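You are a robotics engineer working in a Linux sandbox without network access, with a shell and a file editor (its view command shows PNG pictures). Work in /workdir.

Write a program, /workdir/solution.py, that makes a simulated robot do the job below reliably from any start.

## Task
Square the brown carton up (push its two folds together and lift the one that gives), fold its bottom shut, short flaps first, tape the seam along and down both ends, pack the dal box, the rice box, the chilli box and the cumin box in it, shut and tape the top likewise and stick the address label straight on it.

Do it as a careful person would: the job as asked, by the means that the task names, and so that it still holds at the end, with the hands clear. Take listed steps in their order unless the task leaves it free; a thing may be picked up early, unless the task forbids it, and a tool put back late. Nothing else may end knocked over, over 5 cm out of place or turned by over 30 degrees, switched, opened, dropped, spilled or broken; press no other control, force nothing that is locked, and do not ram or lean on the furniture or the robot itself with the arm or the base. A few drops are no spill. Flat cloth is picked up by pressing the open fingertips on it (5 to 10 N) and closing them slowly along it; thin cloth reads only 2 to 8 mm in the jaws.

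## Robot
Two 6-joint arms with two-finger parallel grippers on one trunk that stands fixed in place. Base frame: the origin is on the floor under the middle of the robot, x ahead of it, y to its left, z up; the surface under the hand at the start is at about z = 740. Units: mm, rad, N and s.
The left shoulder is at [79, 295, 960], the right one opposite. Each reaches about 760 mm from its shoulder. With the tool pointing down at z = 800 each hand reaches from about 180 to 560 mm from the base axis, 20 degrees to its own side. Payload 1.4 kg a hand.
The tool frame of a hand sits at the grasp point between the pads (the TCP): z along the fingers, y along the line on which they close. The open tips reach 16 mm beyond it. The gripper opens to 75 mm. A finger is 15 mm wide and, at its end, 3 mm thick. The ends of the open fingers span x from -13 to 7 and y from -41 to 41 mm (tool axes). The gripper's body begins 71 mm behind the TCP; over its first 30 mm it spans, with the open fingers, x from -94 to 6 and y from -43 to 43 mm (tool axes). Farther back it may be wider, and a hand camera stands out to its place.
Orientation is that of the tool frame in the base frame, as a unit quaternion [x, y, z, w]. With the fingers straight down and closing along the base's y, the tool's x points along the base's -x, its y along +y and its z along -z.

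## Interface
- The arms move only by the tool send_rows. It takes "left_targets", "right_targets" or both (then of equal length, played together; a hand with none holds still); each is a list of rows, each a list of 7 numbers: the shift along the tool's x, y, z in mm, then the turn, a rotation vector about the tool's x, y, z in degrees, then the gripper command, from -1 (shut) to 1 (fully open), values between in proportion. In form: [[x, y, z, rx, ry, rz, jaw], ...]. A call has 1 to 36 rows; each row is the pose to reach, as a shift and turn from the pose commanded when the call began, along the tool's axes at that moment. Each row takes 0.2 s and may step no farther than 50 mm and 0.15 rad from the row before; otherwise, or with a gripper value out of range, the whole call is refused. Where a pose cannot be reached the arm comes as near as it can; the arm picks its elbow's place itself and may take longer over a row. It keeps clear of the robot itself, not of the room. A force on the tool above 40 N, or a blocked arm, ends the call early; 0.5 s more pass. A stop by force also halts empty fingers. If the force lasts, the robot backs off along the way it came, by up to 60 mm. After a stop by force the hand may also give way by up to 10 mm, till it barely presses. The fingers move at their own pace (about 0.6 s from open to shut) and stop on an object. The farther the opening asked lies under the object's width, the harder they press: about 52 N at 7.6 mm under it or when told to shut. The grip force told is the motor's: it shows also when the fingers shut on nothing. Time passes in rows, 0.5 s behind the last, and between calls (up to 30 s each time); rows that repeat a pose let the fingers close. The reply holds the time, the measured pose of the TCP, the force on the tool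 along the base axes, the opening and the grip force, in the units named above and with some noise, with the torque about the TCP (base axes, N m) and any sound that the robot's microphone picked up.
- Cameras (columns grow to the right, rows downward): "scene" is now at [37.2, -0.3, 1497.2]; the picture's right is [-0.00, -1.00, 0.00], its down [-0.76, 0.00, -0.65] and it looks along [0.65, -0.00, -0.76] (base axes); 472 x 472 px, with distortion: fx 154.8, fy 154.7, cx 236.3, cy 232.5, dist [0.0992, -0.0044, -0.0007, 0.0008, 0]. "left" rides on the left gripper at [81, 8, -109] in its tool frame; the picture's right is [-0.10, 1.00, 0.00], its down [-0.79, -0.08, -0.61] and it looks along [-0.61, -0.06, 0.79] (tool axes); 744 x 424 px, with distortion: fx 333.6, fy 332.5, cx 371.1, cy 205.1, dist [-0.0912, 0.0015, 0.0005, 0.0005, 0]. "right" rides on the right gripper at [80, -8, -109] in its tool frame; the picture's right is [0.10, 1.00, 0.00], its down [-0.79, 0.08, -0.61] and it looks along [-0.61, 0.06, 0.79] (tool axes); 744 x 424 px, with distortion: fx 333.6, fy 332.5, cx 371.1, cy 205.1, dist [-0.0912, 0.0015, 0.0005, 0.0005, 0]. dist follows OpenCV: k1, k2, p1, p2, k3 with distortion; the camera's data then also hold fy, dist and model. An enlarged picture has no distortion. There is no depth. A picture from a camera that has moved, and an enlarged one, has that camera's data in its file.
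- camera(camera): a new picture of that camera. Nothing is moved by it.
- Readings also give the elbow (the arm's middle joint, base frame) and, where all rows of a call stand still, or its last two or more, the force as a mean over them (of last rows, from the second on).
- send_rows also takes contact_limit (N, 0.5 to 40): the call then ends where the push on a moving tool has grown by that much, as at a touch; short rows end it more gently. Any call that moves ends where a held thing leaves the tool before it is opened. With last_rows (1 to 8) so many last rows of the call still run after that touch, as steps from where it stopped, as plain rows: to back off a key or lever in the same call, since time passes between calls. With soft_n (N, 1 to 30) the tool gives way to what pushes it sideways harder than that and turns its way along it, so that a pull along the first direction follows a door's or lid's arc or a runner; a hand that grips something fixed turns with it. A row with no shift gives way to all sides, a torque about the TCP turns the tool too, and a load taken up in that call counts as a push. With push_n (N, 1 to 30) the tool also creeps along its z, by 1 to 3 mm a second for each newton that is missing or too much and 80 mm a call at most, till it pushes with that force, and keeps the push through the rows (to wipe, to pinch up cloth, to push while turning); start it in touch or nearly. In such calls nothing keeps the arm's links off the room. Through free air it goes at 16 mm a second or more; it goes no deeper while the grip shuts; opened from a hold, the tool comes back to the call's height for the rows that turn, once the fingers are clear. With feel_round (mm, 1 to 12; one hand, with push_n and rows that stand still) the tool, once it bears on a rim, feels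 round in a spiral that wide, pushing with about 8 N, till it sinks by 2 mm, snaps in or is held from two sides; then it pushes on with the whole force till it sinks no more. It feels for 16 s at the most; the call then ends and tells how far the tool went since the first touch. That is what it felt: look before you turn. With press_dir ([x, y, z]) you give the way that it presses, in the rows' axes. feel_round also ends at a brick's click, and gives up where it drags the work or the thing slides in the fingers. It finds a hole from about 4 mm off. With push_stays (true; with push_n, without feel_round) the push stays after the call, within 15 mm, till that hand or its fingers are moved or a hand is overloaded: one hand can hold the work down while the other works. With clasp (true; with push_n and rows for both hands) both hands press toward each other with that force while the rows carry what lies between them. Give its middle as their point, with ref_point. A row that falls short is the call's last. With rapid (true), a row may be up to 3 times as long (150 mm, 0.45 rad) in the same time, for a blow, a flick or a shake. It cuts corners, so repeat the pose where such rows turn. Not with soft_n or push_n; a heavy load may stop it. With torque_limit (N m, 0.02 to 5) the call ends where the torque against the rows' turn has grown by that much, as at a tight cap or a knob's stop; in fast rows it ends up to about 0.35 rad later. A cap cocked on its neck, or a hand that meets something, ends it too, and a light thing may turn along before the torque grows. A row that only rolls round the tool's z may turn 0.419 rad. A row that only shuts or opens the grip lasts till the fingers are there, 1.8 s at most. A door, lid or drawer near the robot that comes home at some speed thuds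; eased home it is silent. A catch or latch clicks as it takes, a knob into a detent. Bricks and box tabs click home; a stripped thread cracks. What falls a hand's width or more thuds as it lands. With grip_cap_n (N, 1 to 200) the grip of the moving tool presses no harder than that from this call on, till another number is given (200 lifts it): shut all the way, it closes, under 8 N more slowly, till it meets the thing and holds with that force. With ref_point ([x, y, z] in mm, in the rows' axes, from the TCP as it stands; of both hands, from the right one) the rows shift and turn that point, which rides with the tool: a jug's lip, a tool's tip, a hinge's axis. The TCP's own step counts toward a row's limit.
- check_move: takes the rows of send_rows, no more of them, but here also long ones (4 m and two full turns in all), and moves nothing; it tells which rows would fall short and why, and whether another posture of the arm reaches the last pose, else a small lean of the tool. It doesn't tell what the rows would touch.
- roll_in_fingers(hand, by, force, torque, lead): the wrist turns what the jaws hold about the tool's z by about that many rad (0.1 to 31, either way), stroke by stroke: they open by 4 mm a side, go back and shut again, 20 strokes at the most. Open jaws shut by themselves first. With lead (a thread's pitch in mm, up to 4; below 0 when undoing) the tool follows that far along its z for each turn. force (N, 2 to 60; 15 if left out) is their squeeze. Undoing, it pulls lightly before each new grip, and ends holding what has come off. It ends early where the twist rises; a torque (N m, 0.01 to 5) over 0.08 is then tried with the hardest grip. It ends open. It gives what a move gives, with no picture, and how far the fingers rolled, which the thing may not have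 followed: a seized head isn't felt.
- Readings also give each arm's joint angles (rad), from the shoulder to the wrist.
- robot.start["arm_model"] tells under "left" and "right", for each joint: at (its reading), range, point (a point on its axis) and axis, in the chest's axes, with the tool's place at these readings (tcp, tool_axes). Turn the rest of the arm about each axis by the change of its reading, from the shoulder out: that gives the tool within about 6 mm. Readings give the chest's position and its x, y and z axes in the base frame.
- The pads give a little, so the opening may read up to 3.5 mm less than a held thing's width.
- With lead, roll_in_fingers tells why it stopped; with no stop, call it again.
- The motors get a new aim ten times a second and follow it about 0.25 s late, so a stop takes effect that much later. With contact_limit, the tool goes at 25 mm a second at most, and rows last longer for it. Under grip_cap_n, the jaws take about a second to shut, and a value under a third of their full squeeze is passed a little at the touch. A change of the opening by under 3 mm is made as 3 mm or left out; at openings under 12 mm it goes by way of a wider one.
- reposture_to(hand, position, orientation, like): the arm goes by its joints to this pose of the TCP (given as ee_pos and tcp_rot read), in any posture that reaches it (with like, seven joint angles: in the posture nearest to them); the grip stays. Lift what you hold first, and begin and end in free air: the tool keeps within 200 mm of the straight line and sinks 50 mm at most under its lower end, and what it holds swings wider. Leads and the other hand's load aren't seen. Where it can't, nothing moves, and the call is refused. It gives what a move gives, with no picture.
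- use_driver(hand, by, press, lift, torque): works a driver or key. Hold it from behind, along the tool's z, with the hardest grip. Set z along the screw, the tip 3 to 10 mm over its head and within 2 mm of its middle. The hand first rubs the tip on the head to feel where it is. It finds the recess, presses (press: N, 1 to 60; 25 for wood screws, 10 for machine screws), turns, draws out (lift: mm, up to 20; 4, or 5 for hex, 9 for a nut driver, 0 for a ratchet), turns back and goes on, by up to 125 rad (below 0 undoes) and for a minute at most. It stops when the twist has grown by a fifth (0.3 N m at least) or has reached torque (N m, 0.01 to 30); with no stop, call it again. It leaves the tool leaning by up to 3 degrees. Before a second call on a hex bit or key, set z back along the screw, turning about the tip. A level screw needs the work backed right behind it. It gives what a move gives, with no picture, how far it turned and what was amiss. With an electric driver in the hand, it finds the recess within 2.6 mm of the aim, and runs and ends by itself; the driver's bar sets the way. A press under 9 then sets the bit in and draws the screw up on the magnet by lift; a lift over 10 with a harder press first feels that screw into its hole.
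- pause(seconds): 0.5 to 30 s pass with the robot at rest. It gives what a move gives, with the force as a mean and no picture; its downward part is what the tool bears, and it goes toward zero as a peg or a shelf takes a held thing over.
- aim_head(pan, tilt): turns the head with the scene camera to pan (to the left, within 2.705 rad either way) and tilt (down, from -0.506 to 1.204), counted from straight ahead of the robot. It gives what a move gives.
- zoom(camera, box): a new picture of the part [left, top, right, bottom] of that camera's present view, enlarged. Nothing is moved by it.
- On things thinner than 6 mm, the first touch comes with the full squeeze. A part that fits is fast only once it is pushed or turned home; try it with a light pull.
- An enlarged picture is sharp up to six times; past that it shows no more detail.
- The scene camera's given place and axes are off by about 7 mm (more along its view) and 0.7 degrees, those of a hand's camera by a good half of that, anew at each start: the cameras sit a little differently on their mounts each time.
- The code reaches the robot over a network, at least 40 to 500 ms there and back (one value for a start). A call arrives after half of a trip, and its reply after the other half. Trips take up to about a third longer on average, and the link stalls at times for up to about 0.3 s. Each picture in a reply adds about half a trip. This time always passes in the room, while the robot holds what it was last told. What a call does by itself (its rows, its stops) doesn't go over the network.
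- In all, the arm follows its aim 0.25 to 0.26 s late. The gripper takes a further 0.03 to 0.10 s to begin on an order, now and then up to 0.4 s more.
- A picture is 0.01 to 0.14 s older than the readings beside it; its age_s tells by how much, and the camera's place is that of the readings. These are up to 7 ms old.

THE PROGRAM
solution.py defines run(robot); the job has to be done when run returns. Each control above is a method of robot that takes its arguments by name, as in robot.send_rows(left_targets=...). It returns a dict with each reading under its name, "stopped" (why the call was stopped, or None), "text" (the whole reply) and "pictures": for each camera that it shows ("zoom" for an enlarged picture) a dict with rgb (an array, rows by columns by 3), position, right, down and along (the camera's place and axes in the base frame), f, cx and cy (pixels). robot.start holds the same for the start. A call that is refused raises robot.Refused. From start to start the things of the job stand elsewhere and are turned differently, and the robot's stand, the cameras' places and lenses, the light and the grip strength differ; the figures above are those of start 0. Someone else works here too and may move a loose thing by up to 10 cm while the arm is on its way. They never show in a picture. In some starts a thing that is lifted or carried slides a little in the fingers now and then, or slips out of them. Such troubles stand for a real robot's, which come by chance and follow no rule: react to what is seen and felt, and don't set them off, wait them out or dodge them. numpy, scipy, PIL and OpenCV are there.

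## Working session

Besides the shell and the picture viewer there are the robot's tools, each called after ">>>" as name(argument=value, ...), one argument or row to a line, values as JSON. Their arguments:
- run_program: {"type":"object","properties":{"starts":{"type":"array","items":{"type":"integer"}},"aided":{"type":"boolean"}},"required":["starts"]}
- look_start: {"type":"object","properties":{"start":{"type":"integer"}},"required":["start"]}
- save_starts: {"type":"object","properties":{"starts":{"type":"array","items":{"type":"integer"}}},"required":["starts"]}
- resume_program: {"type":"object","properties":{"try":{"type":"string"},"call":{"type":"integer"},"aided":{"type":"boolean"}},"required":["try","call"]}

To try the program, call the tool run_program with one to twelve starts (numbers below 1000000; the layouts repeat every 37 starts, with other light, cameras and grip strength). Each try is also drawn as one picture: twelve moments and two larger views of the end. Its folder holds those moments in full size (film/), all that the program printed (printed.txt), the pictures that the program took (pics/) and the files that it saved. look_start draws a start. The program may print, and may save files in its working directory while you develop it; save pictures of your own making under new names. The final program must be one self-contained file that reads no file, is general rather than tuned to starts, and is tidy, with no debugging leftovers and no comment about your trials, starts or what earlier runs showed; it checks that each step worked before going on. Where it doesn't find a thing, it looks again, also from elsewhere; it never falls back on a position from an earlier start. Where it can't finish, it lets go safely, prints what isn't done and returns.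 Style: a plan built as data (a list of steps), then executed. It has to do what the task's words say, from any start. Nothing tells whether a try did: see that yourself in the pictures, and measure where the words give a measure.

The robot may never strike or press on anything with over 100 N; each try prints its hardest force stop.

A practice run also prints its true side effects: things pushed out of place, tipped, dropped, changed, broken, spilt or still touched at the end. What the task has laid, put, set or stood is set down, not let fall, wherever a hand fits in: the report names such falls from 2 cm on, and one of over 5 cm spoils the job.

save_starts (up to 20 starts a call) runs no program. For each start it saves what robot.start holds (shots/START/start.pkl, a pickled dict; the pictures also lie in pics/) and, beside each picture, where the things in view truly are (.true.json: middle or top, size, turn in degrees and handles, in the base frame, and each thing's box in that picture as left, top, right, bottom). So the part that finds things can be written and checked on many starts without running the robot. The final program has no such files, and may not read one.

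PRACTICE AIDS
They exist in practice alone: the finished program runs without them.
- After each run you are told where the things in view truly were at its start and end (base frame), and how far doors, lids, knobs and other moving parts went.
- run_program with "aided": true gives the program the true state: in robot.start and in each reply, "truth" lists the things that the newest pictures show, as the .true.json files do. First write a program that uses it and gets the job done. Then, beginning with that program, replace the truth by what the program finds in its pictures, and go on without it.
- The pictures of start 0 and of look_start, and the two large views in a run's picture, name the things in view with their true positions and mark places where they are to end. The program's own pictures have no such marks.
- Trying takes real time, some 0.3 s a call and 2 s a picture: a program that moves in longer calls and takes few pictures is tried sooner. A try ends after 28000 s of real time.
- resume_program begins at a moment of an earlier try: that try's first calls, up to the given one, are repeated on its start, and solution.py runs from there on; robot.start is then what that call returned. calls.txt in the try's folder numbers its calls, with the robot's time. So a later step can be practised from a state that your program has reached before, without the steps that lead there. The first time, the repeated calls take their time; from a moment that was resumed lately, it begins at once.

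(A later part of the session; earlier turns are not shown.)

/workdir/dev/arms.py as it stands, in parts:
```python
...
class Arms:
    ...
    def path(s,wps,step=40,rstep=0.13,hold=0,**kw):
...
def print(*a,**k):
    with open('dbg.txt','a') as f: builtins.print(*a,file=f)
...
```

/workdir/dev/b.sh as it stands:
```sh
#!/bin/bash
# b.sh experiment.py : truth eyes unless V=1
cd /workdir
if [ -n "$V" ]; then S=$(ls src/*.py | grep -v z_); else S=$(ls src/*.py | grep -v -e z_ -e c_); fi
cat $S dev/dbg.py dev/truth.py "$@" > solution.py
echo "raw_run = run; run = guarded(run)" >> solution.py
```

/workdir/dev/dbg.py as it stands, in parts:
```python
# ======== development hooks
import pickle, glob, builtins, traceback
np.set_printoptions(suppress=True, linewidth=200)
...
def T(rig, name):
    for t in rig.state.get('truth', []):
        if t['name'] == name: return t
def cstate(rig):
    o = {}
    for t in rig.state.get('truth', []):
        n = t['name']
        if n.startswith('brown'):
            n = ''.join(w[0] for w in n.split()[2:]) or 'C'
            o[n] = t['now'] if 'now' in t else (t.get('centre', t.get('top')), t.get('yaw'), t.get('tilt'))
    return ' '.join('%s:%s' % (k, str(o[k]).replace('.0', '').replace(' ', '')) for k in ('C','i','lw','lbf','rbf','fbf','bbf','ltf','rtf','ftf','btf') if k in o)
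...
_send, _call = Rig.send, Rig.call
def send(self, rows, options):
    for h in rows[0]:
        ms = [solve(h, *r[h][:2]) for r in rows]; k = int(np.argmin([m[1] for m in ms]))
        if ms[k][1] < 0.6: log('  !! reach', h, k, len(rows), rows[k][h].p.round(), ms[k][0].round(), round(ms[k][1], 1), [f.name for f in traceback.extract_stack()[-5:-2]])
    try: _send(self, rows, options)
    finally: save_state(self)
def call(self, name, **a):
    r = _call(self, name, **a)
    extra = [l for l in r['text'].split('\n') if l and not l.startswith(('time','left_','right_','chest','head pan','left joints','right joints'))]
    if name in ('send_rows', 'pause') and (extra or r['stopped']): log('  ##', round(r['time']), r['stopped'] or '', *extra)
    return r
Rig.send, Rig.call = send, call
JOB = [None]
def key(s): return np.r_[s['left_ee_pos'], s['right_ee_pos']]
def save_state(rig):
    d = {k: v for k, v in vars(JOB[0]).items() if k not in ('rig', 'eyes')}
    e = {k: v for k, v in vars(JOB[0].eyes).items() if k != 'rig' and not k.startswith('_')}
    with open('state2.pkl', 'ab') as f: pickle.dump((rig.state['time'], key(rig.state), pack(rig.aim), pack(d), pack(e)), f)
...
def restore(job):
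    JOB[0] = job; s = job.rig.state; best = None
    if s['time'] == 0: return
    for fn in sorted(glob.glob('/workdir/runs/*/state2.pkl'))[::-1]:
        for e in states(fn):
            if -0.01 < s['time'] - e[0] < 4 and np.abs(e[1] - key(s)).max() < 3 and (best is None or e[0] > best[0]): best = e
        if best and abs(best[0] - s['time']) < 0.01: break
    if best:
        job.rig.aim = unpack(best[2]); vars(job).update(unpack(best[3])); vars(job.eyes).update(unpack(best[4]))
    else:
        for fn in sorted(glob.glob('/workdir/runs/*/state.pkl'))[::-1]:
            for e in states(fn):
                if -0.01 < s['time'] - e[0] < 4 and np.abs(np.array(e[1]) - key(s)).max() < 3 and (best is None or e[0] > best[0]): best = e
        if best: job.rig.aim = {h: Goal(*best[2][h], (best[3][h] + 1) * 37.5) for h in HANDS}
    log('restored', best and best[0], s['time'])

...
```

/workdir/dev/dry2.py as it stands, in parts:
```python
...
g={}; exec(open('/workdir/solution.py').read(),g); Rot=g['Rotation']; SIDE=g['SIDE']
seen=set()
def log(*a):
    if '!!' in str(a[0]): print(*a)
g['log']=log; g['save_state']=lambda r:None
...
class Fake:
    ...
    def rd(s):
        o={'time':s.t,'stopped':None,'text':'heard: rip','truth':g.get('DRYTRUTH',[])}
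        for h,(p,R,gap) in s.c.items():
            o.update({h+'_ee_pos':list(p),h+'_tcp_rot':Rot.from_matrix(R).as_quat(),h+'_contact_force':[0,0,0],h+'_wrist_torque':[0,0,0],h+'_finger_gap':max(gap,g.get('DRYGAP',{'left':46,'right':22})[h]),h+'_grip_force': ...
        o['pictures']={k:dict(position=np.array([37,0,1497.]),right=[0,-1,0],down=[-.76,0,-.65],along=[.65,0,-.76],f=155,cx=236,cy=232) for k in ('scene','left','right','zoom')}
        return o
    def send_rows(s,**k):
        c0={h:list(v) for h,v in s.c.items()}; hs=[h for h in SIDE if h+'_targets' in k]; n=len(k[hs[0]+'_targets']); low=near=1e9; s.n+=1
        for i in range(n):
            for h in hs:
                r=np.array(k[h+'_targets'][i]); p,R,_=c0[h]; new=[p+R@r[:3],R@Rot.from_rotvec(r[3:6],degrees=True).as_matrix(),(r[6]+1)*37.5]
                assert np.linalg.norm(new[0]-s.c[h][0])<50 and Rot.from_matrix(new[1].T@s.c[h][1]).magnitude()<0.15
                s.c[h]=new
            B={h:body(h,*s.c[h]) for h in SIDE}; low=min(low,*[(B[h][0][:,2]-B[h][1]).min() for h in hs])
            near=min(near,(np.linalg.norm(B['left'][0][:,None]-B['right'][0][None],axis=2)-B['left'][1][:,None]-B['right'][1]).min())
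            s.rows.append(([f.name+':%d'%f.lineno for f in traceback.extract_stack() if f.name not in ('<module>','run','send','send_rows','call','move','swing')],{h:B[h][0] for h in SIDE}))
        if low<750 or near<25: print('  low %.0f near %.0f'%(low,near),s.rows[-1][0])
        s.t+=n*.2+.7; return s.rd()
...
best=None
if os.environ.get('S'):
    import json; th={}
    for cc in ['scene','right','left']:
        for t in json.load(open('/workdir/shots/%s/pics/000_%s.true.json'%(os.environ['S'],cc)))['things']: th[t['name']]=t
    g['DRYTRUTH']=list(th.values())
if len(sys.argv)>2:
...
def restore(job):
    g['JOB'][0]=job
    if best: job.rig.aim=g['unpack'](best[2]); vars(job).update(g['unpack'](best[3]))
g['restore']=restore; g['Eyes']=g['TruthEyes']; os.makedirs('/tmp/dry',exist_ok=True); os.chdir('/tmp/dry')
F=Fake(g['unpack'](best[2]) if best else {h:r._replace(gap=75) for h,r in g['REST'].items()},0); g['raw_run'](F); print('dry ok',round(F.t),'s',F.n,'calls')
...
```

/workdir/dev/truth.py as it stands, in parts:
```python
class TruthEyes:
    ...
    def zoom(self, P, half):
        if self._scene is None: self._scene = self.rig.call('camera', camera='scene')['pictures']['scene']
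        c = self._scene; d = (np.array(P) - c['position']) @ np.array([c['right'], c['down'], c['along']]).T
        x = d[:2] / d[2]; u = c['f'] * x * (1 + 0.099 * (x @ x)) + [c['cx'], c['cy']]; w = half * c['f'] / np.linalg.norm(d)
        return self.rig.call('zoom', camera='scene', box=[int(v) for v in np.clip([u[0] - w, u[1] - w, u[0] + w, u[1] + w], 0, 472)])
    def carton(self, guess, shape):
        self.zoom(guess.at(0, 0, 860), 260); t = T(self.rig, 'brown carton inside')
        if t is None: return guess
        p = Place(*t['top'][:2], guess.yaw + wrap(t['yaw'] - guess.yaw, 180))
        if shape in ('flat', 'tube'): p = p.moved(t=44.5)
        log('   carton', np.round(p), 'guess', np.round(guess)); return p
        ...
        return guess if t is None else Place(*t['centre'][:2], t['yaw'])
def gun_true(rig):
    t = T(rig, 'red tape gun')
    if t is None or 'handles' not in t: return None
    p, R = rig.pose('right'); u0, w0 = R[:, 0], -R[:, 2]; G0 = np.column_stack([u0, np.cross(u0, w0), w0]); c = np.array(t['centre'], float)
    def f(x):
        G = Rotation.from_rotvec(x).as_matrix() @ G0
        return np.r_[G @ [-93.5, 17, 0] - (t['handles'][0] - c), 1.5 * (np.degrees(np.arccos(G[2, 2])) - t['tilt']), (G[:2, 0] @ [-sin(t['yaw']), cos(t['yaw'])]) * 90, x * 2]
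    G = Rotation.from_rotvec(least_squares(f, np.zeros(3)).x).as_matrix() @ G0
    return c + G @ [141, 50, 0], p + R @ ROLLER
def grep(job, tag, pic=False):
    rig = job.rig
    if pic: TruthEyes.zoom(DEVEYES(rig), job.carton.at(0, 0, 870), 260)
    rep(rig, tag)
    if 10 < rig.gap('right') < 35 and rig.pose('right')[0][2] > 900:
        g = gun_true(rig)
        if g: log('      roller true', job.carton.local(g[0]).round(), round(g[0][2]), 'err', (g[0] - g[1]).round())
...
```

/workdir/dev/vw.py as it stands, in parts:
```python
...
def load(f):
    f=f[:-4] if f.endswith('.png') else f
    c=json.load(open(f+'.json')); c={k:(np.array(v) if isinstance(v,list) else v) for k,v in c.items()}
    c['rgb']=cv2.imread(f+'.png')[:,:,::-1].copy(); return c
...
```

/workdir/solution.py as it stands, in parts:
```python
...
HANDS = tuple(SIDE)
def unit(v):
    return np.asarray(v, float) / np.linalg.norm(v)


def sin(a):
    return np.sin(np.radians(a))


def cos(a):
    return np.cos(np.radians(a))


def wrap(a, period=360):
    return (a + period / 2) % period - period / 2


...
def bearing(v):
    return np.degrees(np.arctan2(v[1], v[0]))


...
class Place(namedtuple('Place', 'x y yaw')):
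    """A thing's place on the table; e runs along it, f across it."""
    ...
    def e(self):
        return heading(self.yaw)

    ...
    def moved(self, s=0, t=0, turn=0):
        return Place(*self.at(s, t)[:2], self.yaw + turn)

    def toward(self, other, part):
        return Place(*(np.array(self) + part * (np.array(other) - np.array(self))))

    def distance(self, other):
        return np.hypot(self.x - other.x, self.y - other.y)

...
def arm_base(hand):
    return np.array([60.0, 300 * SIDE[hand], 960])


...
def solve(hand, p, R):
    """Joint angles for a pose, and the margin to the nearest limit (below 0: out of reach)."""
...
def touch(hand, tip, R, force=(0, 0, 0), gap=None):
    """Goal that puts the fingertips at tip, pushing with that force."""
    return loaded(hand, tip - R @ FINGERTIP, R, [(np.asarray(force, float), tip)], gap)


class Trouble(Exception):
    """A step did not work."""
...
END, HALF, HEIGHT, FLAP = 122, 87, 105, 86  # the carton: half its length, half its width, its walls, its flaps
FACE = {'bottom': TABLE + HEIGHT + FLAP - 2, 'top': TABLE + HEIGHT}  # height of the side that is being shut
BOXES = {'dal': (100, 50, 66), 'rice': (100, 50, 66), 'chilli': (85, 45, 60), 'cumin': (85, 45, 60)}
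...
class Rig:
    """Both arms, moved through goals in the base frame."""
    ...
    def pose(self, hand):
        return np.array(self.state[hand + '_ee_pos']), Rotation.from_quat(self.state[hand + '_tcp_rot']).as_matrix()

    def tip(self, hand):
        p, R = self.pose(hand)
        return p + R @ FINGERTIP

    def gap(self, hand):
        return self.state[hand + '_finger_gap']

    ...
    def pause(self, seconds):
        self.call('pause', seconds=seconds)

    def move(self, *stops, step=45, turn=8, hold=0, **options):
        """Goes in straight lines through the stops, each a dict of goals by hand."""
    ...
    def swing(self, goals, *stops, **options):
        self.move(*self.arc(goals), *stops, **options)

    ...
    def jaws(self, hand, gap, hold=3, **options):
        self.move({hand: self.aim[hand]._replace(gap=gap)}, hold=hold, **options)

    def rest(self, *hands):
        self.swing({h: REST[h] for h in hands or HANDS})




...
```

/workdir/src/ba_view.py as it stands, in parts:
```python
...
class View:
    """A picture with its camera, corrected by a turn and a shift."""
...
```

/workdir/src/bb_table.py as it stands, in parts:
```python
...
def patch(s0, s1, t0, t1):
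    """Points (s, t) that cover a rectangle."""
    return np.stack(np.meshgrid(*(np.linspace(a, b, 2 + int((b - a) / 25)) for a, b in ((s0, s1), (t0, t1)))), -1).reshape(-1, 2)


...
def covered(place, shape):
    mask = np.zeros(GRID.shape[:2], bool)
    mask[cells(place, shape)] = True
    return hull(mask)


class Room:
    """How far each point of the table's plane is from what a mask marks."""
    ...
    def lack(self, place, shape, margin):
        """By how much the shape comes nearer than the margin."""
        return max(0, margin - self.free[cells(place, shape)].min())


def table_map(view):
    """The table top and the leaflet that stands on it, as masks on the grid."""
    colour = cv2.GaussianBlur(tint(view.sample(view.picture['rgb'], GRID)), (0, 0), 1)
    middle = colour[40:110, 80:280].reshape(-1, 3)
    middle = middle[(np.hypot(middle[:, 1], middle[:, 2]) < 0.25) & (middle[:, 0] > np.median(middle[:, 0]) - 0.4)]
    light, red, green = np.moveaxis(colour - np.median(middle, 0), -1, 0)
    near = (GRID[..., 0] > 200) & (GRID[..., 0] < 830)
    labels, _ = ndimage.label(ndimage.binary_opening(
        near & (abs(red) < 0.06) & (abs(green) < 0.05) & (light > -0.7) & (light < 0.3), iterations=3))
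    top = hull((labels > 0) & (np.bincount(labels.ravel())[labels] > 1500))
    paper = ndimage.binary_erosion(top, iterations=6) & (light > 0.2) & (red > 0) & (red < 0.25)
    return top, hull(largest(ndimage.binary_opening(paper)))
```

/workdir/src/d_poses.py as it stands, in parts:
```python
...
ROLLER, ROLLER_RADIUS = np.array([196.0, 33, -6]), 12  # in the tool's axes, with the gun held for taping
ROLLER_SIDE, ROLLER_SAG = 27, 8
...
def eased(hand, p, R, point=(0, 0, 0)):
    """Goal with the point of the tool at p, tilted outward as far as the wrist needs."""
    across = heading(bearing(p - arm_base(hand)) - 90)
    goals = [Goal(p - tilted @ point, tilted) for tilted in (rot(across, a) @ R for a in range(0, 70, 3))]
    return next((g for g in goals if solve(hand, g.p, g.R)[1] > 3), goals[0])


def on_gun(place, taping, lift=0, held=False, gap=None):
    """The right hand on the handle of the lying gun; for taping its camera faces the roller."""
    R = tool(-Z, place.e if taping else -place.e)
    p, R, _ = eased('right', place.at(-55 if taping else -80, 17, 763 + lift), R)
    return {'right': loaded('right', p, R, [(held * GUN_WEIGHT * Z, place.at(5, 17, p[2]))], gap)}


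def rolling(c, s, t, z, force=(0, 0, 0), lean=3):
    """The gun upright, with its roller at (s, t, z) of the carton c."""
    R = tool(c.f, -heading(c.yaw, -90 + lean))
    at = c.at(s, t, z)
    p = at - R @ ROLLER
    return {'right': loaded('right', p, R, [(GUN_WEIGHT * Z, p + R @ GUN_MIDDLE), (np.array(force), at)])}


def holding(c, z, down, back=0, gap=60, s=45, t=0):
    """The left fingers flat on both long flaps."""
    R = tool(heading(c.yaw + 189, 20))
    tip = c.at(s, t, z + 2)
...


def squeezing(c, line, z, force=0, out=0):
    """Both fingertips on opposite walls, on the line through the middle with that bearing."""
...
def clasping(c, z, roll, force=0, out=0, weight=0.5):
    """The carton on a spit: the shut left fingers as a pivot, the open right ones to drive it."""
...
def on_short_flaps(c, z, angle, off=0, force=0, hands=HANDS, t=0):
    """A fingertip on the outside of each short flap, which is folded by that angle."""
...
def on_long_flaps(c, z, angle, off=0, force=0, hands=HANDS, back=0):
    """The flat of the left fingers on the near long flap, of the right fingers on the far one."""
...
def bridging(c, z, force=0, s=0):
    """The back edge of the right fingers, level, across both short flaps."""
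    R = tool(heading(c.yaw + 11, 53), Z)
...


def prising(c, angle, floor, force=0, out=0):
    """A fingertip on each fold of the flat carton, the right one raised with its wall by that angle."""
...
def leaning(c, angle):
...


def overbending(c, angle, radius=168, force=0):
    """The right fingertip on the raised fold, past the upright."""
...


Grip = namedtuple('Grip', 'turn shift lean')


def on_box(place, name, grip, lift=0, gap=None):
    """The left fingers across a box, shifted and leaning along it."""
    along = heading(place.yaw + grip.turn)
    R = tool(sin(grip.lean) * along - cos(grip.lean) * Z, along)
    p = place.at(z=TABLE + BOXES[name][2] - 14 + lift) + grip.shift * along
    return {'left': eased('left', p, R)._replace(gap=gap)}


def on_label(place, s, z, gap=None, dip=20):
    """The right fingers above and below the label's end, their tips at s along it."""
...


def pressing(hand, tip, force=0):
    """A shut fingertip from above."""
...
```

View /workdir/v/a.png

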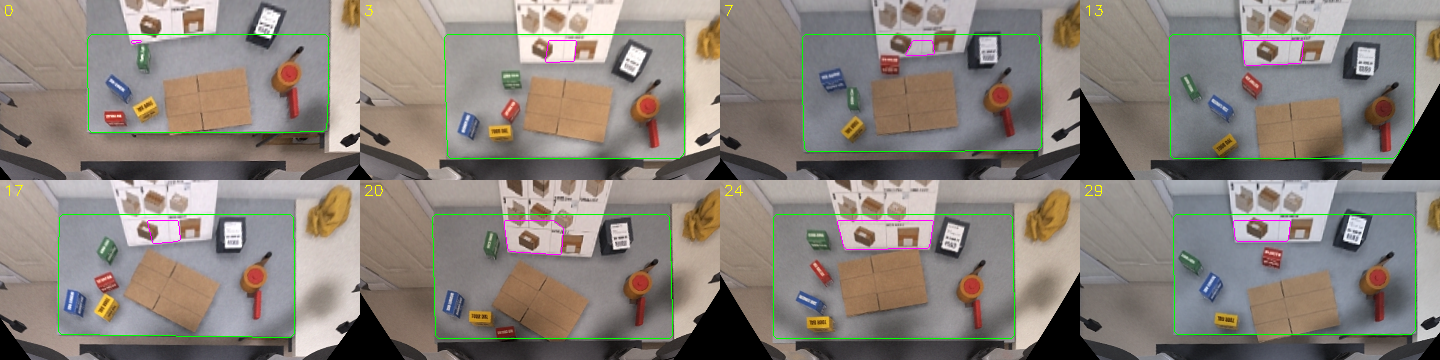

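```bash
cd /workdir; python3 - <<'E'
s=open('src/bb_table.py').read()
a=s.index("    paper = ndimage")
s=s[:a]+'''    plain = ndimage.binary_erosion(top, iterations=6) & (abs(red) < 0.25) & (abs(green) < 0.1)
    return top, ndimage.binary_opening(ndimage.binary_closing(plain & ((light > 0.2) | (light < -0.9)), iterations=2), iterations=4)
'''
s=s.replace("The table top and the leaflet that stands on it, as masks on the grid.","The table top, and the leaflet and label feeder on it, as masks on the grid.")
s+='''

GUN_SHAPE = patch(-153, 153, -62, 62)
GUN_ZONE = patch(-153, 153, -50, 62)
FLAT_SHAPE = patch(-290, 120, -136, 136)
PRISING_ZONE = patch(-400, 230, -60, 130)
WORK_ZONE = patch(-335, 335, -150, 150)
POINT = np.zeros((1, 2))


def box_shape(name):
    length, width, _ = BOXES[name]
    return patch(-length / 2, length / 2, -width / 2, width / 2)
'''
open('src/bb_table.py','w').write(s)
s=open('src/d_poses.py').read()
s=s.replace("Grip = namedtuple('Grip', 'turn shift lean')\n","Grip = namedtuple('Grip', 'turn shift lean')\nSLOTS = {'dal': (52, 28, -25, 10), 'rice': (52, -27, -25, 10), 'chilli': (-57, 29, 25, -15), 'cumin': (-57, -29, 25, -15)}\n")
s=s.replace("[2] - 14 + lift","[2] - 11 + lift")
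s=s.replace('''def on_gun(''','''def margin(goals):
    return min(solve(h, g.p, g.R)[1] for h, g in goals.items())


def tilt(goals):
    return max(np.degrees(np.arccos(-g.R[2, 2] * 0.9999)) for g in goals.values())


def on_gun(''')
open('src/d_poses.py','w').write(s)
E
cat > src/e_job.py <<'E'


# ---------------------------------------------------------------- the steps

class Job:
    def __init__(self, robot):
        self.rig = Rig(robot)
        self.eyes = Eyes(self.rig)
        self.boxes = {}
        self.carton = self.spot = self.flat_spot = None
        self.gun = self.gun_home = self.gun_park = self.label = None
        self.edges = self.fixed = None

    def look(self, shape):
        self.carton = self.eyes.carton(self.carton, shape)
        return self.carton

    # -- making room

    def survey(self):
        rig, eyes = self.rig, self.eyes
        rig.call('aim_head', pan=0, tilt=0.95)
        rig.move({h: eased(h, rig.pose(h)[0] + 40 * Z, rig.pose(h)[1]) for h in HANDS})
        rig.rest()
        top, fixed = table_map(eyes.scene())
        self.edges, self.fixed = Room(~top), Room(fixed)
        self.look('flat')
        self.gun = self.gun_home = eyes.gun(None)
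        self.label = eyes.label(None)
        self.boxes = {name: eyes.box(name, None) for name in BOXES}
        self.choose_spots()

    def choose_spots(self):
        """Where the carton is squared up and worked on, and where the gun lies meanwhile."""
        edges, fixed = self.edges, self.fixed
        spots = [Place(60 + r * cos(a), r * sin(a), 90 + a) for a in range(-10, 21, 2) for r in range(340, 431, 10)]
        self.spot = spot = min(spots, key=lambda c: (
            5 * edges.lack(c, POINT, 125) + 5 * fixed.lack(c, POINT, 195) + edges.lack(c.moved(400), POINT, 40) / 3
            + 2 * abs(c.yaw - 98) + abs(np.hypot(c.x - 60, c.y) - 390) / 2))
        flats = [spot.moved(25 + s, t, turn) for s in range(-40, 101, 20) for t in range(-40, 41, 10) for turn in (-15, -10, -5, 0)]
        gun = Room(covered(self.gun, GUN_SHAPE))
        self.flat_spot = flat = min(flats, key=lambda c: (
            5 * edges.lack(c, patch(-300, 130, 0, 0), 90) + 5 * fixed.lack(c, FLAT_SHAPE, 25) + gun.lack(c, PRISING_ZONE, 10) / 2
            + c.distance(spot.moved(25)) / 2 + abs(c.yaw - spot.yaw)))
        work = Room(covered(spot, WORK_ZONE))
        parks = [Place(x, y, bearing([x - 60, y + 300]) + a).moved(55, -17)
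                 for x in range(300, 521, 20) for y in range(-600, -299, 20) for a in (-100, -90, -80, -72, 72, 80, 90, 100)]
        self.gun_park = min(parks, key=lambda g: (
            5 * edges.lack(g, GUN_ZONE, 5) + 5 * fixed.lack(g, GUN_SHAPE, 25) + work.lack(g, GUN_SHAPE, 0)
            + abs(np.hypot(*(g.at(-55, 17) - arm_base('right'))[:2]) - 360) / 3))

    def clear_boxes(self):
        sweep = [covered(self.carton.toward(self.flat_spot, k), FLAT_SHAPE) for k in (0, 0.5, 1)]
        zone = Room(np.any(sweep + [covered(self.spot, WORK_ZONE), covered(self.flat_spot, PRISING_ZONE)], 0))
        for name in sorted(BOXES, key=lambda n: zone.lack(self.boxes[n], POINT, 500)):
            if zone.lack(self.boxes[name], box_shape(name), 0):
                self.move_box(name, self.free_place(name, zone))

    def free_place(self, name, zone):
        shape = box_shape(name)
        others = Room(np.any([covered(p, box_shape(n)) for n, p in self.boxes.items() if n != name], 0))
        places = [Place(x, y, yaw) for x in range(240, 741, 20) for y in range(100, 681, 20) for yaw in (0, 45, 90, 135)]
        return min(places, key=lambda p: (
            9 * self.edges.lack(p, shape, 15) + 9 * self.fixed.lack(p, shape, 40) + 9 * others.lack(p, shape, 30)
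            + 3 * zone.lack(p, shape, 15) + max(0, abs(np.hypot(p.x - 60, p.y - 300) - 370) - 100) + p.distance(self.boxes[name]) / 20))

    # -- the boxes

    def take_box(self, name, grips):
        """Takes the box by the handiest of the grips, and returns that grip."""
        rig = self.rig
        width = BOXES[name][1]
        for attempt in range(3):
            box = self.boxes[name] = self.eyes.box(name, self.boxes[name])
            grip = min(grips(box), key=lambda g: awkward(box, name, g))
            rig.swing(on_box(box, name, grip, 130, 70), on_box(box, name, grip, 60), hold=1)
            box = self.boxes[name] = self.eyes.box(name, box, 'left')
            rig.move(on_box(box, name, grip, 40), on_box(box, name, grip), step=15, hold=2)
            rig.jaws('left', 0, hold=5, grip_cap_n=BOX_SQUEEZE)
            if abs(rig.gap('left') - width) < 8:
                return grip
            rig.jaws('left', 70)
            rig.move(on_box(box, name, grip, 130))
            rig.rest('left')
        raise Trouble('could not take the %s box' % name)

    def move_box(self, name, to):
        rig = self.rig
        grip = self.take_box(name, lambda box: [Grip(turn, 0, 0) for turn in (0, 180)])
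        to = min((to, to.moved(turn=180)), key=lambda p: awkward(p, name, grip))
        rig.move(on_box(self.boxes[name], name, grip, 95), step=25)
        rig.swing(on_box(to, name, grip, 95), on_box(to, name, grip, 25))
        rig.move(on_box(to, name, grip), step=10, hold=1)
        rig.jaws('left', 70)
        rig.move(on_box(to, name, grip, 130))
        self.boxes[name] = to
        rig.rest('left')

    def pack(self, name):
        rig, c = self.rig, self.look('open')
        s, t, shift, lean = SLOTS[name]
        grips = lambda box: [Grip(turn, shift, lean) for turn in (0, 180)]
        self.boxes[name] = box = self.eyes.box(name, self.boxes[name])
        if min(awkward(box, name, g) for g in grips(box)) > 22:
            self.move_box(name, self.free_place(name, Room(covered(c, patch(-240, 240, -190, 190)))))
        grip = self.take_box(name, grips)
        rig.move(on_box(self.boxes[name], name, grip, 90), on_box(self.boxes[name], name, grip, 215), step=25)
        inside = lambda lift, t=t: on_box(c.moved(s, t), name, Grip(0, shift, lean), lift + 8)
        rig.swing(inside(205, t / 2), hold=1)
        grep(self, 'above', True)
        rig.move(inside(160, t / 2), inside(110), inside(70), inside(30), inside(30, t / 2), inside(30), inside(0), step=12, hold=2)
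        grep(self, 'in')
        rig.jaws('left', BOXES[name][1] + 10)
        rig.move(inside(40), inside(110, t / 2), inside(190, t / 2), step=20)
        rig.rest('left')
        del self.boxes[name]

    # -- the gun

    def take_gun(self, taping):
        rig = self.rig
        for attempt in range(3):
            rig.swing(on_gun(self.gun, taping, 150, gap=70), on_gun(self.gun, taping, 70), hold=1)
            self.gun = self.eyes.gun(self.gun, 'right')
            rig.move(on_gun(self.gun, taping, 45), on_gun(self.gun, taping), step=15, hold=2)
            rig.jaws('right', 0)
            if 15 < rig.gap('right') < 32:
                rig.move(on_gun(self.gun, taping, 40, True), step=15)
                return
            rig.jaws('right', 70)
            rig.move(on_gun(self.gun, taping, 130))
            rig.rest('right')
            self.gun = self.eyes.gun(self.gun)
        raise Trouble('could not take the tape gun')

    def lay_gun(self, place, taping):
        rig = self.rig
        try:
            rig.swing(on_gun(place, taping, 100, True), on_gun(place, taping, 30, True))
            rig.move(on_gun(place, taping, 0, True), on_gun(place, taping), step=10, hold=1)
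        except Slipped:
            pass
        self.gun = place
        self.free_hand('right')

    def free_hand(self, hand):
        rig = self.rig
        rig.jaws(hand, 70)
        p, R = rig.pose(hand)
        rig.move({hand: eased(hand, p + max(30, 900 - p[2]) * Z, R)})
        rig.rest(hand)

    def bring_gun(self, place):
        """Has the gun lie at the place, by way of its parking place if one grip can't do it."""
        for attempt in range(5):
            self.gun = gun = self.eyes.gun(self.gun)
            if gun.distance(place) < 25 and abs(wrap(gun.yaw - place.yaw)) < 8:
                return
            taping, to = max(((taping, to) for to in (place, self.gun_park) for taping in (False, True)),
                             key=lambda way: min(margin(on_gun(gun, way[0])), margin(on_gun(way[1], way[0])), 2))
            try:
                self.take_gun(taping)
                self.rig.move(on_gun(self.gun, taping, 100, True), step=25)
            except Slipped:
                self.free_hand('right')
                continue
            self.lay_gun(to, taping)
        raise Trouble('could not put the tape gun in its place')

    def park_gun(self):
        self.bring_gun(self.gun_park)

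    def return_gun(self):
        self.bring_gun(self.gun_home)

    # -- squaring up

    def place_flat(self):
        """Drags the flat carton with a fingertip on each end."""
        rig, to = self.rig, self.flat_spot
        self.gun = self.eyes.gun(self.gun)
        if Room(covered(self.gun, GUN_SHAPE)).lack(to, PRISING_ZONE, 0):
            self.park_gun()
        on = lambda c, z, force=0: {**pressing('left', c.at(60, 0, z), force), **pressing('right', c.at(-230, 0, z), force)}
        for attempt in range(3):
            c = self.look('flat')
            if c.distance(to) < 18 and abs(c.yaw - to.yaw) < 4:
                return
            rig.swing(on(c, 880), on(c, 775))
            rig.move(on(c, 753), on(c, 753, 6), step=8, hold=1)
            rig.move(*[on(c.toward(to, k), 753, 6) for k in (0.25, 0.5, 0.75, 1)], step=12, hold=2)
            rig.move(on(to, 765), on(to, 880), step=25)
            self.carton = to
            rig.rest()

    def square_up(self):
        rig = self.rig
        for higher in (0, -2, 2, -4, 4):
            c = self.look('flat')
            level = lambda z: prising(c, 0, dict.fromkeys(HANDS, z), out=17)
            rig.swing(level(880), level(770))
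            rig.move(level(736), step=12, hold=2)
            floor = {h: rig.tip(h)[2] for h in HANDS}
            floor['right'] += higher
            at = lambda angle: prising(c, angle, floor, np.interp(angle, [9, 15, 25, 40, 60, 90], [20, 15, 10, 5, 2, 1]))
            rig.move(prising(c, 2, floor, 0, 15), prising(c, 2, floor, 3), step=6, hold=1)
            rig.move(at(2), *map(at, range(5, 27, 3)), step=12, hold=1)
            grep(self, 'prised')
            wanted = prising(c, 26, floor)
            if np.linalg.norm((rig.pose('left')[0] - rig.pose('right')[0]) - (wanted['left'].p - wanted['right'].p)) < 22:
                break
            rig.move(prising(c, 26, floor, 0, 30), level(880), step=20)
            rig.rest()
        else:
            raise Trouble('the folds did not give')
        rig.move(*map(at, range(29, 102, 3)), hold=1)
        rig.move({'left': touch('left', c.at(170, 0, 770), leaning(c, -50))}, {'left': touch('left', c.at(260, 0, 900), leaning(c, -40))})
        rig.move(*[overbending(c, a, force=np.interp(a, [101, 120], [0, 4])) for a in range(104, 135, 3)], hold=10)
        grep(self, 'bent')
        rig.move(*[overbending(c, a, 190) for a in range(135, 80, -5)], overbending(c, 80, 230))
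        rig.rest()
        self.carton = c.moved(-15)

    # -- moving the carton

    def slide(self, z, line, to):
        """Takes the carton lightly between two fingertips and slides it to another place."""
        rig, c = self.rig, self.carton
        rig.move(squeezing(c, line, z, out=25))
        rig.move(squeezing(c, line, z), squeezing(c, line, z, 4), step=8, hold=1)
        turn = to.yaw - c.yaw
        rig.move(*[squeezing(c.toward(to, k), line + k * turn, z, 4) for k in np.linspace(0, 1, 3 + int(abs(turn) / 7))[1:]], step=15, hold=1)
        rig.move(squeezing(to, line + turn, z), squeezing(to, line + turn, z, out=25), step=12)
        self.carton = to
        return line + turn

    def centre(self, shape, z):
        """Brings the carton back to its spot if it has strayed."""
        c = self.look(shape)
        if c.distance(self.spot) > 25 or abs(c.yaw - self.spot.yaw) > 6:
            self.rig.swing(squeezing(c, c.yaw, z + 70, out=70))
            line = self.slide(z, c.yaw, self.spot)
            self.rig.move(squeezing(self.spot, line, z + 70, out=70))
            self.rig.rest()
        return self.look(shape)

    def turn_round(self, side):
        rig, z = self.rig, FACE[side] - 35
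        line = self.look(side).yaw
        rig.swing(squeezing(self.carton, line, z + 60, out=70))
        for yaw, normal in ((135, 0), (225, 90), (180 + self.spot.yaw, 180)):
            c = self.look(side)
            rig.move(*[squeezing(c, a, z, out=30) for a in np.linspace(line, c.yaw - normal, 10)])
            line = self.slide(z, c.yaw - normal, self.spot._replace(yaw=yaw))
        self.carton = self.spot
        rig.move(squeezing(self.carton, line, z + 60, out=70))
        rig.rest()

    def roll_over(self, shape, heights, first, last):
        """Lifts the carton between both hands and rolls it about its long axis."""
        rig, c, spot = self.rig, self.centre(shape, heights[0]), self.spot
        low, high, end = heights
        rig.swing(clasping(c, low + 70, 25, out=60))
        rig.move(clasping(c, low, first, out=25))
        rig.move(clasping(c, low, first), clasping(c, low, first, 10), step=8, hold=1)
        grep(self, 'clasped')
        rig.move(clasping(spot, high, first, 10), step=10, hold=1)
        rig.move(*[clasping(spot, high, a, 10) for a in range(first + 5, last + 1, 5)], hold=1)
        grep(self, 'rolled', True)
        rig.move(clasping(spot, end - 5, last, 10, weight=0), step=8, hold=1)
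        grep(self, 'down')
        rig.move(clasping(spot, end, last), clasping(spot, end, last, out=25), step=8)
        rig.move(clasping(spot, end + 90, min(last, 160), out=70))
        self.carton = spot
        rig.rest()

    def stand_up(self):
        self.roll_over('tube', (832, 920, 877), 25, 115)

    def flip(self):
        self.roll_over('bottom', (855, 908, 814), 8, 188)

    # -- the flaps

    def fold_short(self, side):
        rig, z = self.rig, FACE[side]
        c = self.centre('stand' if side == 'bottom' else 'open', z - 40)
        most = 160 if side == 'bottom' else 110
        rig.swing(on_short_flaps(c, z + 30, 0, 70), on_short_flaps(c, z, 0, 25))
        rig.move(*[on_short_flaps(c, z, a, force=np.interp(a, [0, 20, 90, 130], [0, 2, 2, 4])) for a in range(0, most + 1, 10)], step=15)
        rig.pause(12)
        grep(self, 'short')
        rig.move(*[on_short_flaps(c, z, a, 10) for a in range(most - 10, 39, -10)], on_short_flaps(c, z + 20, 20, 70), step=20)
        rig.rest()

    def fold_long(self, side):
        """Folds the long flaps and leaves the left hand holding them down."""
        rig, z = self.rig, FACE[side]
        c = self.look(side + ' ajar')

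        def fold(hands, first, last):
            if not first:
                rig.swing(on_long_flaps(c, z + 40, 0, 25, 0, hands, 150), on_long_flaps(c, z, 0, 25, 0, hands, 150))
                rig.move(on_long_flaps(c, z, 0, 22, 0, hands, 20), on_long_flaps(c, z, 0, 10, 0, hands), step=25, hold=1)
            rig.move(*[on_long_flaps(c, z, a, 0, np.interp(a, [0, 15, 75, 90], [0, 4, 5, 9]), hands)
                       for a in range(first, last + 1, 5)], step=12, hold=1)
            grep(self, 'long %d' % last, True)

        if side == 'top':
            rig.swing(bridging(c, z + 130, s=-60), bridging(c, z + 60))
            rig.move(bridging(c, z, 10), step=8, hold=1)
            grep(self, 'bridge', True)
            fold(['left'], 0, 55)
            rig.move(bridging(c, z + 20), bridging(c, z + 120, s=-30), bridging(c, z + 130, s=-200), step=25)
            fold(['right'], 0, 55)
        else:
            fold(HANDS, 0, 55)
        fold(HANDS, 55, 90)
        rig.move(holding(c, z, 9, gap=0, t=-22), step=10, hold=1)
        rig.move(holding(c, z, 10), step=4, hold=2)
        rig.move({**holding(c, z, 14), **on_long_flaps(c, z, 90, 40, 0, ['right'])}, on_long_flaps(c, z, 90, 50, 0, ['right'], 150), step=20)
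        rig.rest('right')
        grep(self, 'held', True)

    # -- taping

    def hold_down(self, side):
        c, z = self.centre(side, FACE[side] - 35), FACE[side]
        self.rig.swing(holding(c, z + 70, 0, s=110), holding(c, z + 15, 0))
        self.rig.move(holding(c, z, 0), holding(c, z, 14), step=8, hold=1)

    def let_go(self, side):
        self.rig.move(holding(self.carton, FACE[side] + 10, 0), holding(self.carton, FACE[side] + 70, 0, s=130), step=20)
        self.rig.rest('left')

    def feel(self, c, s, t, z, push):
        """Leans the roller on a wall and returns the carton's place as this hand feels it."""
        for attempt in range(3):
            self.rig.move(rolling(c, s, t, z, push), step=8, hold=2)
            p, R = self.rig.pose('right')
            miss = (p + R @ ROLLER - c.at(s, t, z)) @ unit(push)
            c = Place(*(c.at() + miss * unit(push))[:2], c.yaw)
            grep(self, 'feel %.0f' % miss)
            if abs(miss) < 4:
                break
        return c

    def tape_half(self, side):
        """Rolls tape up the right end and on to just past the middle of the seam."""
        for attempt in range(3):
            self.park_gun()
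            try:
                self.take_gun(True)
                self.roll_tape(side)
                break
            except Slipped:
                self.free_hand('right')
        else:
            raise Trouble('the tape gun kept slipping')
        self.lay_gun(self.gun_park, True)
        self.let_go(side)
        self.park_gun()

    def roll_tape(self, side):
        rig, c, top = self.rig, self.look(side), FACE[side]
        rig.move(on_gun(self.gun, True, 190, True))
        z, end, near = top + ROLLER_SAG, -END - ROLLER_RADIUS, -HALF - ROLLER_SIDE
        rig.swing(rolling(c, -260, -60, z + 30))
        rig.move(rolling(c, -170, near - 35, z + 10), rolling(c, -85, near - 35, z - 25), hold=1)
        aim = self.feel(c, -85, near, z - 25, 3 * c.f)
        rig.move(rolling(aim, -85, near - 25, z - 25), rolling(aim, end - 35, near - 25, z - 40), rolling(aim, end - 35, 0, z - 55), hold=1)
        rig.heard = ''
        rig.move({**rolling(aim, end, 0, z - 55), **holding(c, top, 14, 4)}, step=8)
        aim = self.feel(aim, end, 0, z - 55, 5 * c.e)
        rig.move(rolling(aim, end, 0, z - 4, 6 * c.e), step=6)
        rig.move(rolling(aim, end, 0, z + 19, 3 * c.e), {**rolling(aim, -108, 0, z + 20), **holding(c, top, 14)}, step=5, hold=1)
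        rig.move(rolling(aim, -108, 0, z + ROLLER_RADIUS, -7 * Z), step=6, hold=1)
        grep(self, 'top')
        rig.move(rolling(aim, 20, 0, z + ROLLER_RADIUS, -7 * Z), step=8, hold=1)
        grep(self, 'mid')
        rig.move(rolling(aim, 10, 0, z + 25), rolling(aim, 0, 0, z + 110), step=20)
        rig.move(rolling(aim, -260, 0, z + 70))

    # -- the label

    def stick_label(self):
        rig, top = self.rig, FACE['top']
        to = self.look('top').moved(t=-42)
        self.label = label = self.eyes.label(self.label)
        rig.swing(on_label(label, -110, 880, 30), on_label(label, -85, 822), hold=1)
        rig.move(on_label(label, -35, 812), step=12, hold=1)
        rig.jaws('right', 0)
        rig.move(on_label(label, -50, 830), on_label(label, -70, 890), step=8)
        rig.move(on_label(label, -80, top + 110))
        rig.swing(on_label(to, -27, top + 105, dip=32), hold=2)
        rig.move(on_label(to, -27, top + 4, dip=32), step=8, hold=2)
        rig.swing(pressing('left', to.at(60, 0, top + 70)), pressing('left', to.at(25, 0, top + 15)))
        rig.move(pressing('left', to.at(25, 0, top), 5), step=8, hold=2)
        rig.jaws('right', 12)
        rig.move(on_label(to, -70, top + 10, dip=32), step=8)
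        rig.move(on_label(to, -130, top + 90, dip=32))
        rig.rest('right')
        for s in (40, 14, -14, -40):
            rig.move(*[pressing('left', to.at(s, t, top + z), force) for t in (-22, 22) for z, force in ((12, 0), (0, 6), (0, 6), (12, 0))], step=20)
        rig.move(pressing('left', to.at(60, 0, top + 70)))
        rig.rest('left')


# ---------------------------------------------------------------- the plan

def shut(side):
    return [('fold the short flaps of the ' + side, Job.fold_short, side),
            ('fold the long flaps of the ' + side, Job.fold_long, side),
            ('tape one end and half the seam of the ' + side, Job.tape_half, side),
            ('turn the carton round', Job.turn_round, side),
            ('hold the %s down' % side, Job.hold_down, side),
            ('tape the other end and half of the ' + side, Job.tape_half, side)]


PLAN = [('find the things', Job.survey),
        ('make room', Job.clear_boxes),
        ('lay the flat carton ready', Job.place_flat),
        ('square the carton up', Job.square_up),
        ('lay the tape gun ready', Job.park_gun),
        ('stand the carton bottom up', Job.stand_up),
        *shut('bottom'),
        ('turn the carton over', Job.flip),
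        *[('pack the %s box' % name, Job.pack, name) for name in BOXES],
        *shut('top'),
        ('stick the label on', Job.stick_label),
        ('put the tape gun back', Job.return_gun)]
E
cat >> src/d_poses.py <<'E'


def awkward(place, name, grip):
    """How badly the left hand reaches the box with that grip: its tilt, or more where it can't."""
    goals = on_box(place, name, grip)
    return tilt(goals) + 5 * max(0, 3 - margin(goals)) + 5 * max(0, 3 - margin(on_box(place, name, grip, 130)))
E
sed -i "s/^Grip = namedtuple/BOX_SQUEEZE = 12\nGrip = namedtuple/" src/d_poses.py
python3 - <<'E'
s=open('/workdir/dev/truth.py').read()
a=s.index('    def carton('); b=s.index('def gun_true')
s=s[:a]+'''    def scene(self):
        self._scene = self.rig.call('camera', camera='scene')['pictures']['scene']; self._all = {t['name']: t for t in self.rig.state['truth']}
        pickle.dump(self._scene, open('scene.pkl', 'wb')); return View(self._scene)
    def find(self, name, guess, z, half, camera='scene'):
        if camera != 'scene': self.rig.call('camera', camera=camera)
        elif guess is None: return self._all[name]
        else: self.zoom(guess.at(0, 0, z), half)
        if T(self.rig, name) is None: self.rig.call('camera', camera='scene')
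        return T(self.rig, name)
    def carton(self, guess, shape):
        t = self.find('brown carton inside', guess, 860, 260)
        if t is None or DRY[0] and guess: return guess
        yaw = guess.yaw if guess else 90
        p = Place(*t['top'][:2], yaw + wrap(t['yaw'] - yaw, 180))
        if shape in ('flat', 'tube'): p = p.moved(t=44.5)
        log('   carton', shape, np.round(p), 'guess', guess and np.round(guess), cstate(self.rig) if shape != 'flat' else ''); return p
    def gun(self, guess, camera='scene'):
        t = self.find('red tape gun', guess, 770, 260, camera)
        if t is None or DRY[0] and guess: return guess
        p = Place(*t['centre'][:2], t['yaw'])
        if not guess or p.distance(guess) > 12 or t['tilt'] > 3: log('   gun', t['centre'], t['yaw'], t['tilt'], 'guess', guess and np.round(guess))
        return p
    def box(self, name, guess, camera='scene'):
        t = self.find(name + ' box', guess, 770, 200, camera)
        if t is None or DRY[0] and guess: return guess
        yaw = guess.yaw if guess else 0
        p = Place(*t['centre'][:2], yaw + wrap(t['yaw'] - yaw, 180))
        if guess and (p.distance(guess) > 8 or t['tilt'] > 3): log('   ', name, t['centre'], t['yaw'], t['tilt'], 'guess', np.round(guess))
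        return p
    def label(self, guess):
        t = self.find('address label', guess, 815, 160)
        return guess if t is None else Place(*t['centre'][:2], t['yaw'] + 90)
DRY = [False]
'''+s[b:]
open('/workdir/dev/truth.py','w').write(s)
s=open('/workdir/dev/dry2.py').read()
s=s.replace("g['restore']=restore;","g['DRY'][0]=True; g['restore']=restore;")
s=s.replace("        return o\n","        if SC: o['pictures']['scene']=SC\n        return o\n",1)
s=s.replace("seen=set()\n","""SC=None
if os.environ.get('S'):
    import glob; f=glob.glob('/workdir/runs/*_start%s/scene.pkl'%os.environ['S']); f2=glob.glob('/workdir/runs/054_start%s/survey.pkl'%os.environ['S'])
    SC=pickle.load(open(f[0],'rb')) if f else pickle.load(open(f2[0],'rb'))[0][1] if f2 else None
""")
s=s.replace("if low<750 or near<25:","if low<730 or near<25:")
s=s.replace("    if '!!' in str(a[0]): print(*a)","    if '!!' in str(a[0]) or os.environ.get('L') and '==' in str(a[0]): print(*a)")
open('/workdir/dev/dry2.py','w').write(s)
s=open('/workdir/dev/dbg.py').read()
s=s.replace("""    d = {k: v for k, v in vars(JOB[0]).items() if k not in ('rig', 'eyes')}""","""    d = {k: v for k, v in vars(JOB[0]).items() if k not in ('rig', 'eyes', 'edges', 'fixed')}
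    if JOB[0].edges is not None and not os.path.exists('rooms.pkl'): pickle.dump((JOB[0].edges.free, JOB[0].fixed.free), open('rooms.pkl', 'wb'))""")
s=s.replace("import pickle, glob,","import os, pickle, glob,")
s=s.replace("and (best is None or e[0] > best[0]): best = e\n        if best and abs","and (best is None or e[0] > best[0]): best = e; src = fn\n        if best and abs")
a=s.index("    else:\n        for fn in sorted(glob.glob('/workdir/runs/*/state.pkl'))"); b=s.index("    log('restored'")
s=s[:a]+"""        job.edges, job.fixed = Room.__new__(Room), Room.__new__(Room); job.edges.free, job.fixed.free = pickle.load(open(src.replace('state2', 'rooms'), 'rb'))
"""+s[b:]
s=s.replace("save_state(self)\ndef call","save_state(self)\ndef call").replace("""    r = _call(self, name, **a)
""","""    r = _call(self, name, **a); NCALL[0] += 1
""").replace("JOB = [None]","JOB = [None]; NCALL = [0]")
s=s.replace("[f.name for f in traceback.extract_stack()[-5:-2]]","[f.name + ':%d' % f.lineno for f in traceback.extract_stack()[-5:-2]]")
open('/workdir/dev/dbg.py','w').write(s)
E
cat > dev/full.py <<'E'
def run(robot):
    job = Job(robot); restore(job); first = getattr(job, 'step', 0) + (0 if not hasattr(job, 'done') else job.done)
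    for k, (what, step, *args) in list(enumerate(PLAN))[first:LAST]:
        job.step, job.done = k, 0
        log('==', k, what, 'call', NCALL[0], 't=%.0f' % job.rig.state['time'])
        step(job, *args)
        if k == 0: log('== spot', np.round(job.spot), 'flat', np.round(job.flat_spot), 'park', np.round(job.gun_park))
        job.done = 1; job.rig.pause(0.5); save_state(job.rig)
    job.eyes.carton(job.carton, 'top')
LAST = 99
E
dev/b.sh dev/full.py; sed -i "s/max(gap,g.get('DRYGAP',{'left':46,'right':22})\[h\])/max(gap,{'left':46,'right':22}[h])/" dev/dry2.py; python3 - <<'E'
s=open('/workdir/dev/dry2.py').read()
s=s.replace("os.chdir('/tmp/dry')","os.chdir('/tmp/dry'); _n=np.linalg.norm\nexec(open('/workdir/solution.py').read().split('class Job:')[1].join(['class Job:','']).split('# ======== dev')[0].replace('< 22:','< 1e9:').replace('if abs(miss) < 4','miss=0\\n            if abs(miss) < 4').replace('miss * unit(push)','0 * unit(push)'),g)")
open('/workdir/dev/dry2.py','w').write(s)
E
L=1 S=7 python3 dev/dry2.py 2>&1 | cut -c1-170
```

```text
== 0 find the things call 0 t=0
== spot [446.  54.  98.] flat [443.  79.  98.] park [ 386. -448.   46.]
== 1 make room call 5 t=2
== 2 lay the flat carton ready call 50 t=94
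  low 722 near 197 ['place_flat:186']
  low 723 near 206 ['place_flat:187']
== 3 square the carton up call 59 t=111
  low 728 near 385 ['square_up:202']
== 4 lay the tape gun ready call 70 t=144
== 5 stand the carton bottom up call 84 t=166
== 6 fold the short flaps of the bottom call 98 t=196
== 7 fold the long flaps of the bottom call 106 t=215
  !! reach left 28 30 [ 306.  201. 1049.] [ -4. -61. 175. -23.  33. -95.] 0.5 ['fold_long:313', 'fold:299', 'swing:232']
  !! reach left 1 8 [ 316.  159. 1040.] [ 10. -45. 175. -41.  43. -96.] -0.5 ['run:1068', 'fold_long:313', 'fold:300']
  !! reach right 13 14 [ 507. -127.  959.] [  1.  51.  97. -87.   4.  74.] 0.5 ['<module>:65', 'run:1068', 'fold_long:317']
== 8 tape one end and half the seam of the bottom call 119 t=242
== 9 turn the carton round call 148 t=310
== 10 hold the bottom down call 171 t=354
== 11 tape the other end and half of the bottom call 176 t=363
== 12 turn the carton over call 205 t=430
== 13 pack the dal box call 219 t=465
== 14 pack the rice box call 234 t=497
== 15 pack the chilli box call 249 t=528
== 16 pack the cumin box call 264 t=558
== 17 fold the short flaps of the top call 279 t=591
== 18 fold the long flaps of the top call 287 t=608
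  !! reach right 28 32 [466.  49. 992.] [26. 60. 25. 87. 53. 99.] 0.5 ['run:1068', 'fold_long:306', 'swing:232']
  !! reach left 29 32 [179. 192. 698.] [ -4.  78. 177. -88.  33. -95.] -1.8 ['fold_long:309', 'fold:299', 'swing:232']
  low 651 near 183 ['fold_long:309', 'fold:299']
  !! reach left 2 14 [162. 159. 709.] [  21.  101.  179. -137.   43.  -68.] -49.4 ['run:1068', 'fold_long:309', 'fold:300']
  low 664 near 94 ['fold_long:309', 'fold:300']
  !! reach left 2 20 [340.  66. 842.] [ 28.  35. 165. -88.  49. -92.] 0.4 ['run:1068', 'fold_long:309', 'fold:301']
  low 810 near 24 ['fold_long:309', 'fold:301']
  !! reach right 8 16 [465.  81. 983.] [ 29.  66.  16.  87.  54. 103.] 0.0 ['<module>:65', 'run:1068', 'fold_long:310']
  low 809 near 16 ['fold_long:310']
  !! reach right 12 13 [ 508. -127.  867.] [  1.  65.  93. -87.   4.  74.] 0.5 ['<module>:65', 'run:1068', 'fold_long:317']
== 19 tape one end and half the seam of the top call 308 t=663
== 20 turn the carton round call 337 t=731
== 21 hold the top down call 360 t=775
== 22 tape the other end and half of the top call 365 t=784
== 23 stick the label on call 394 t=852
== 24 put the tape gun back call 416 t=911
dry ok 934 s 312 calls
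```

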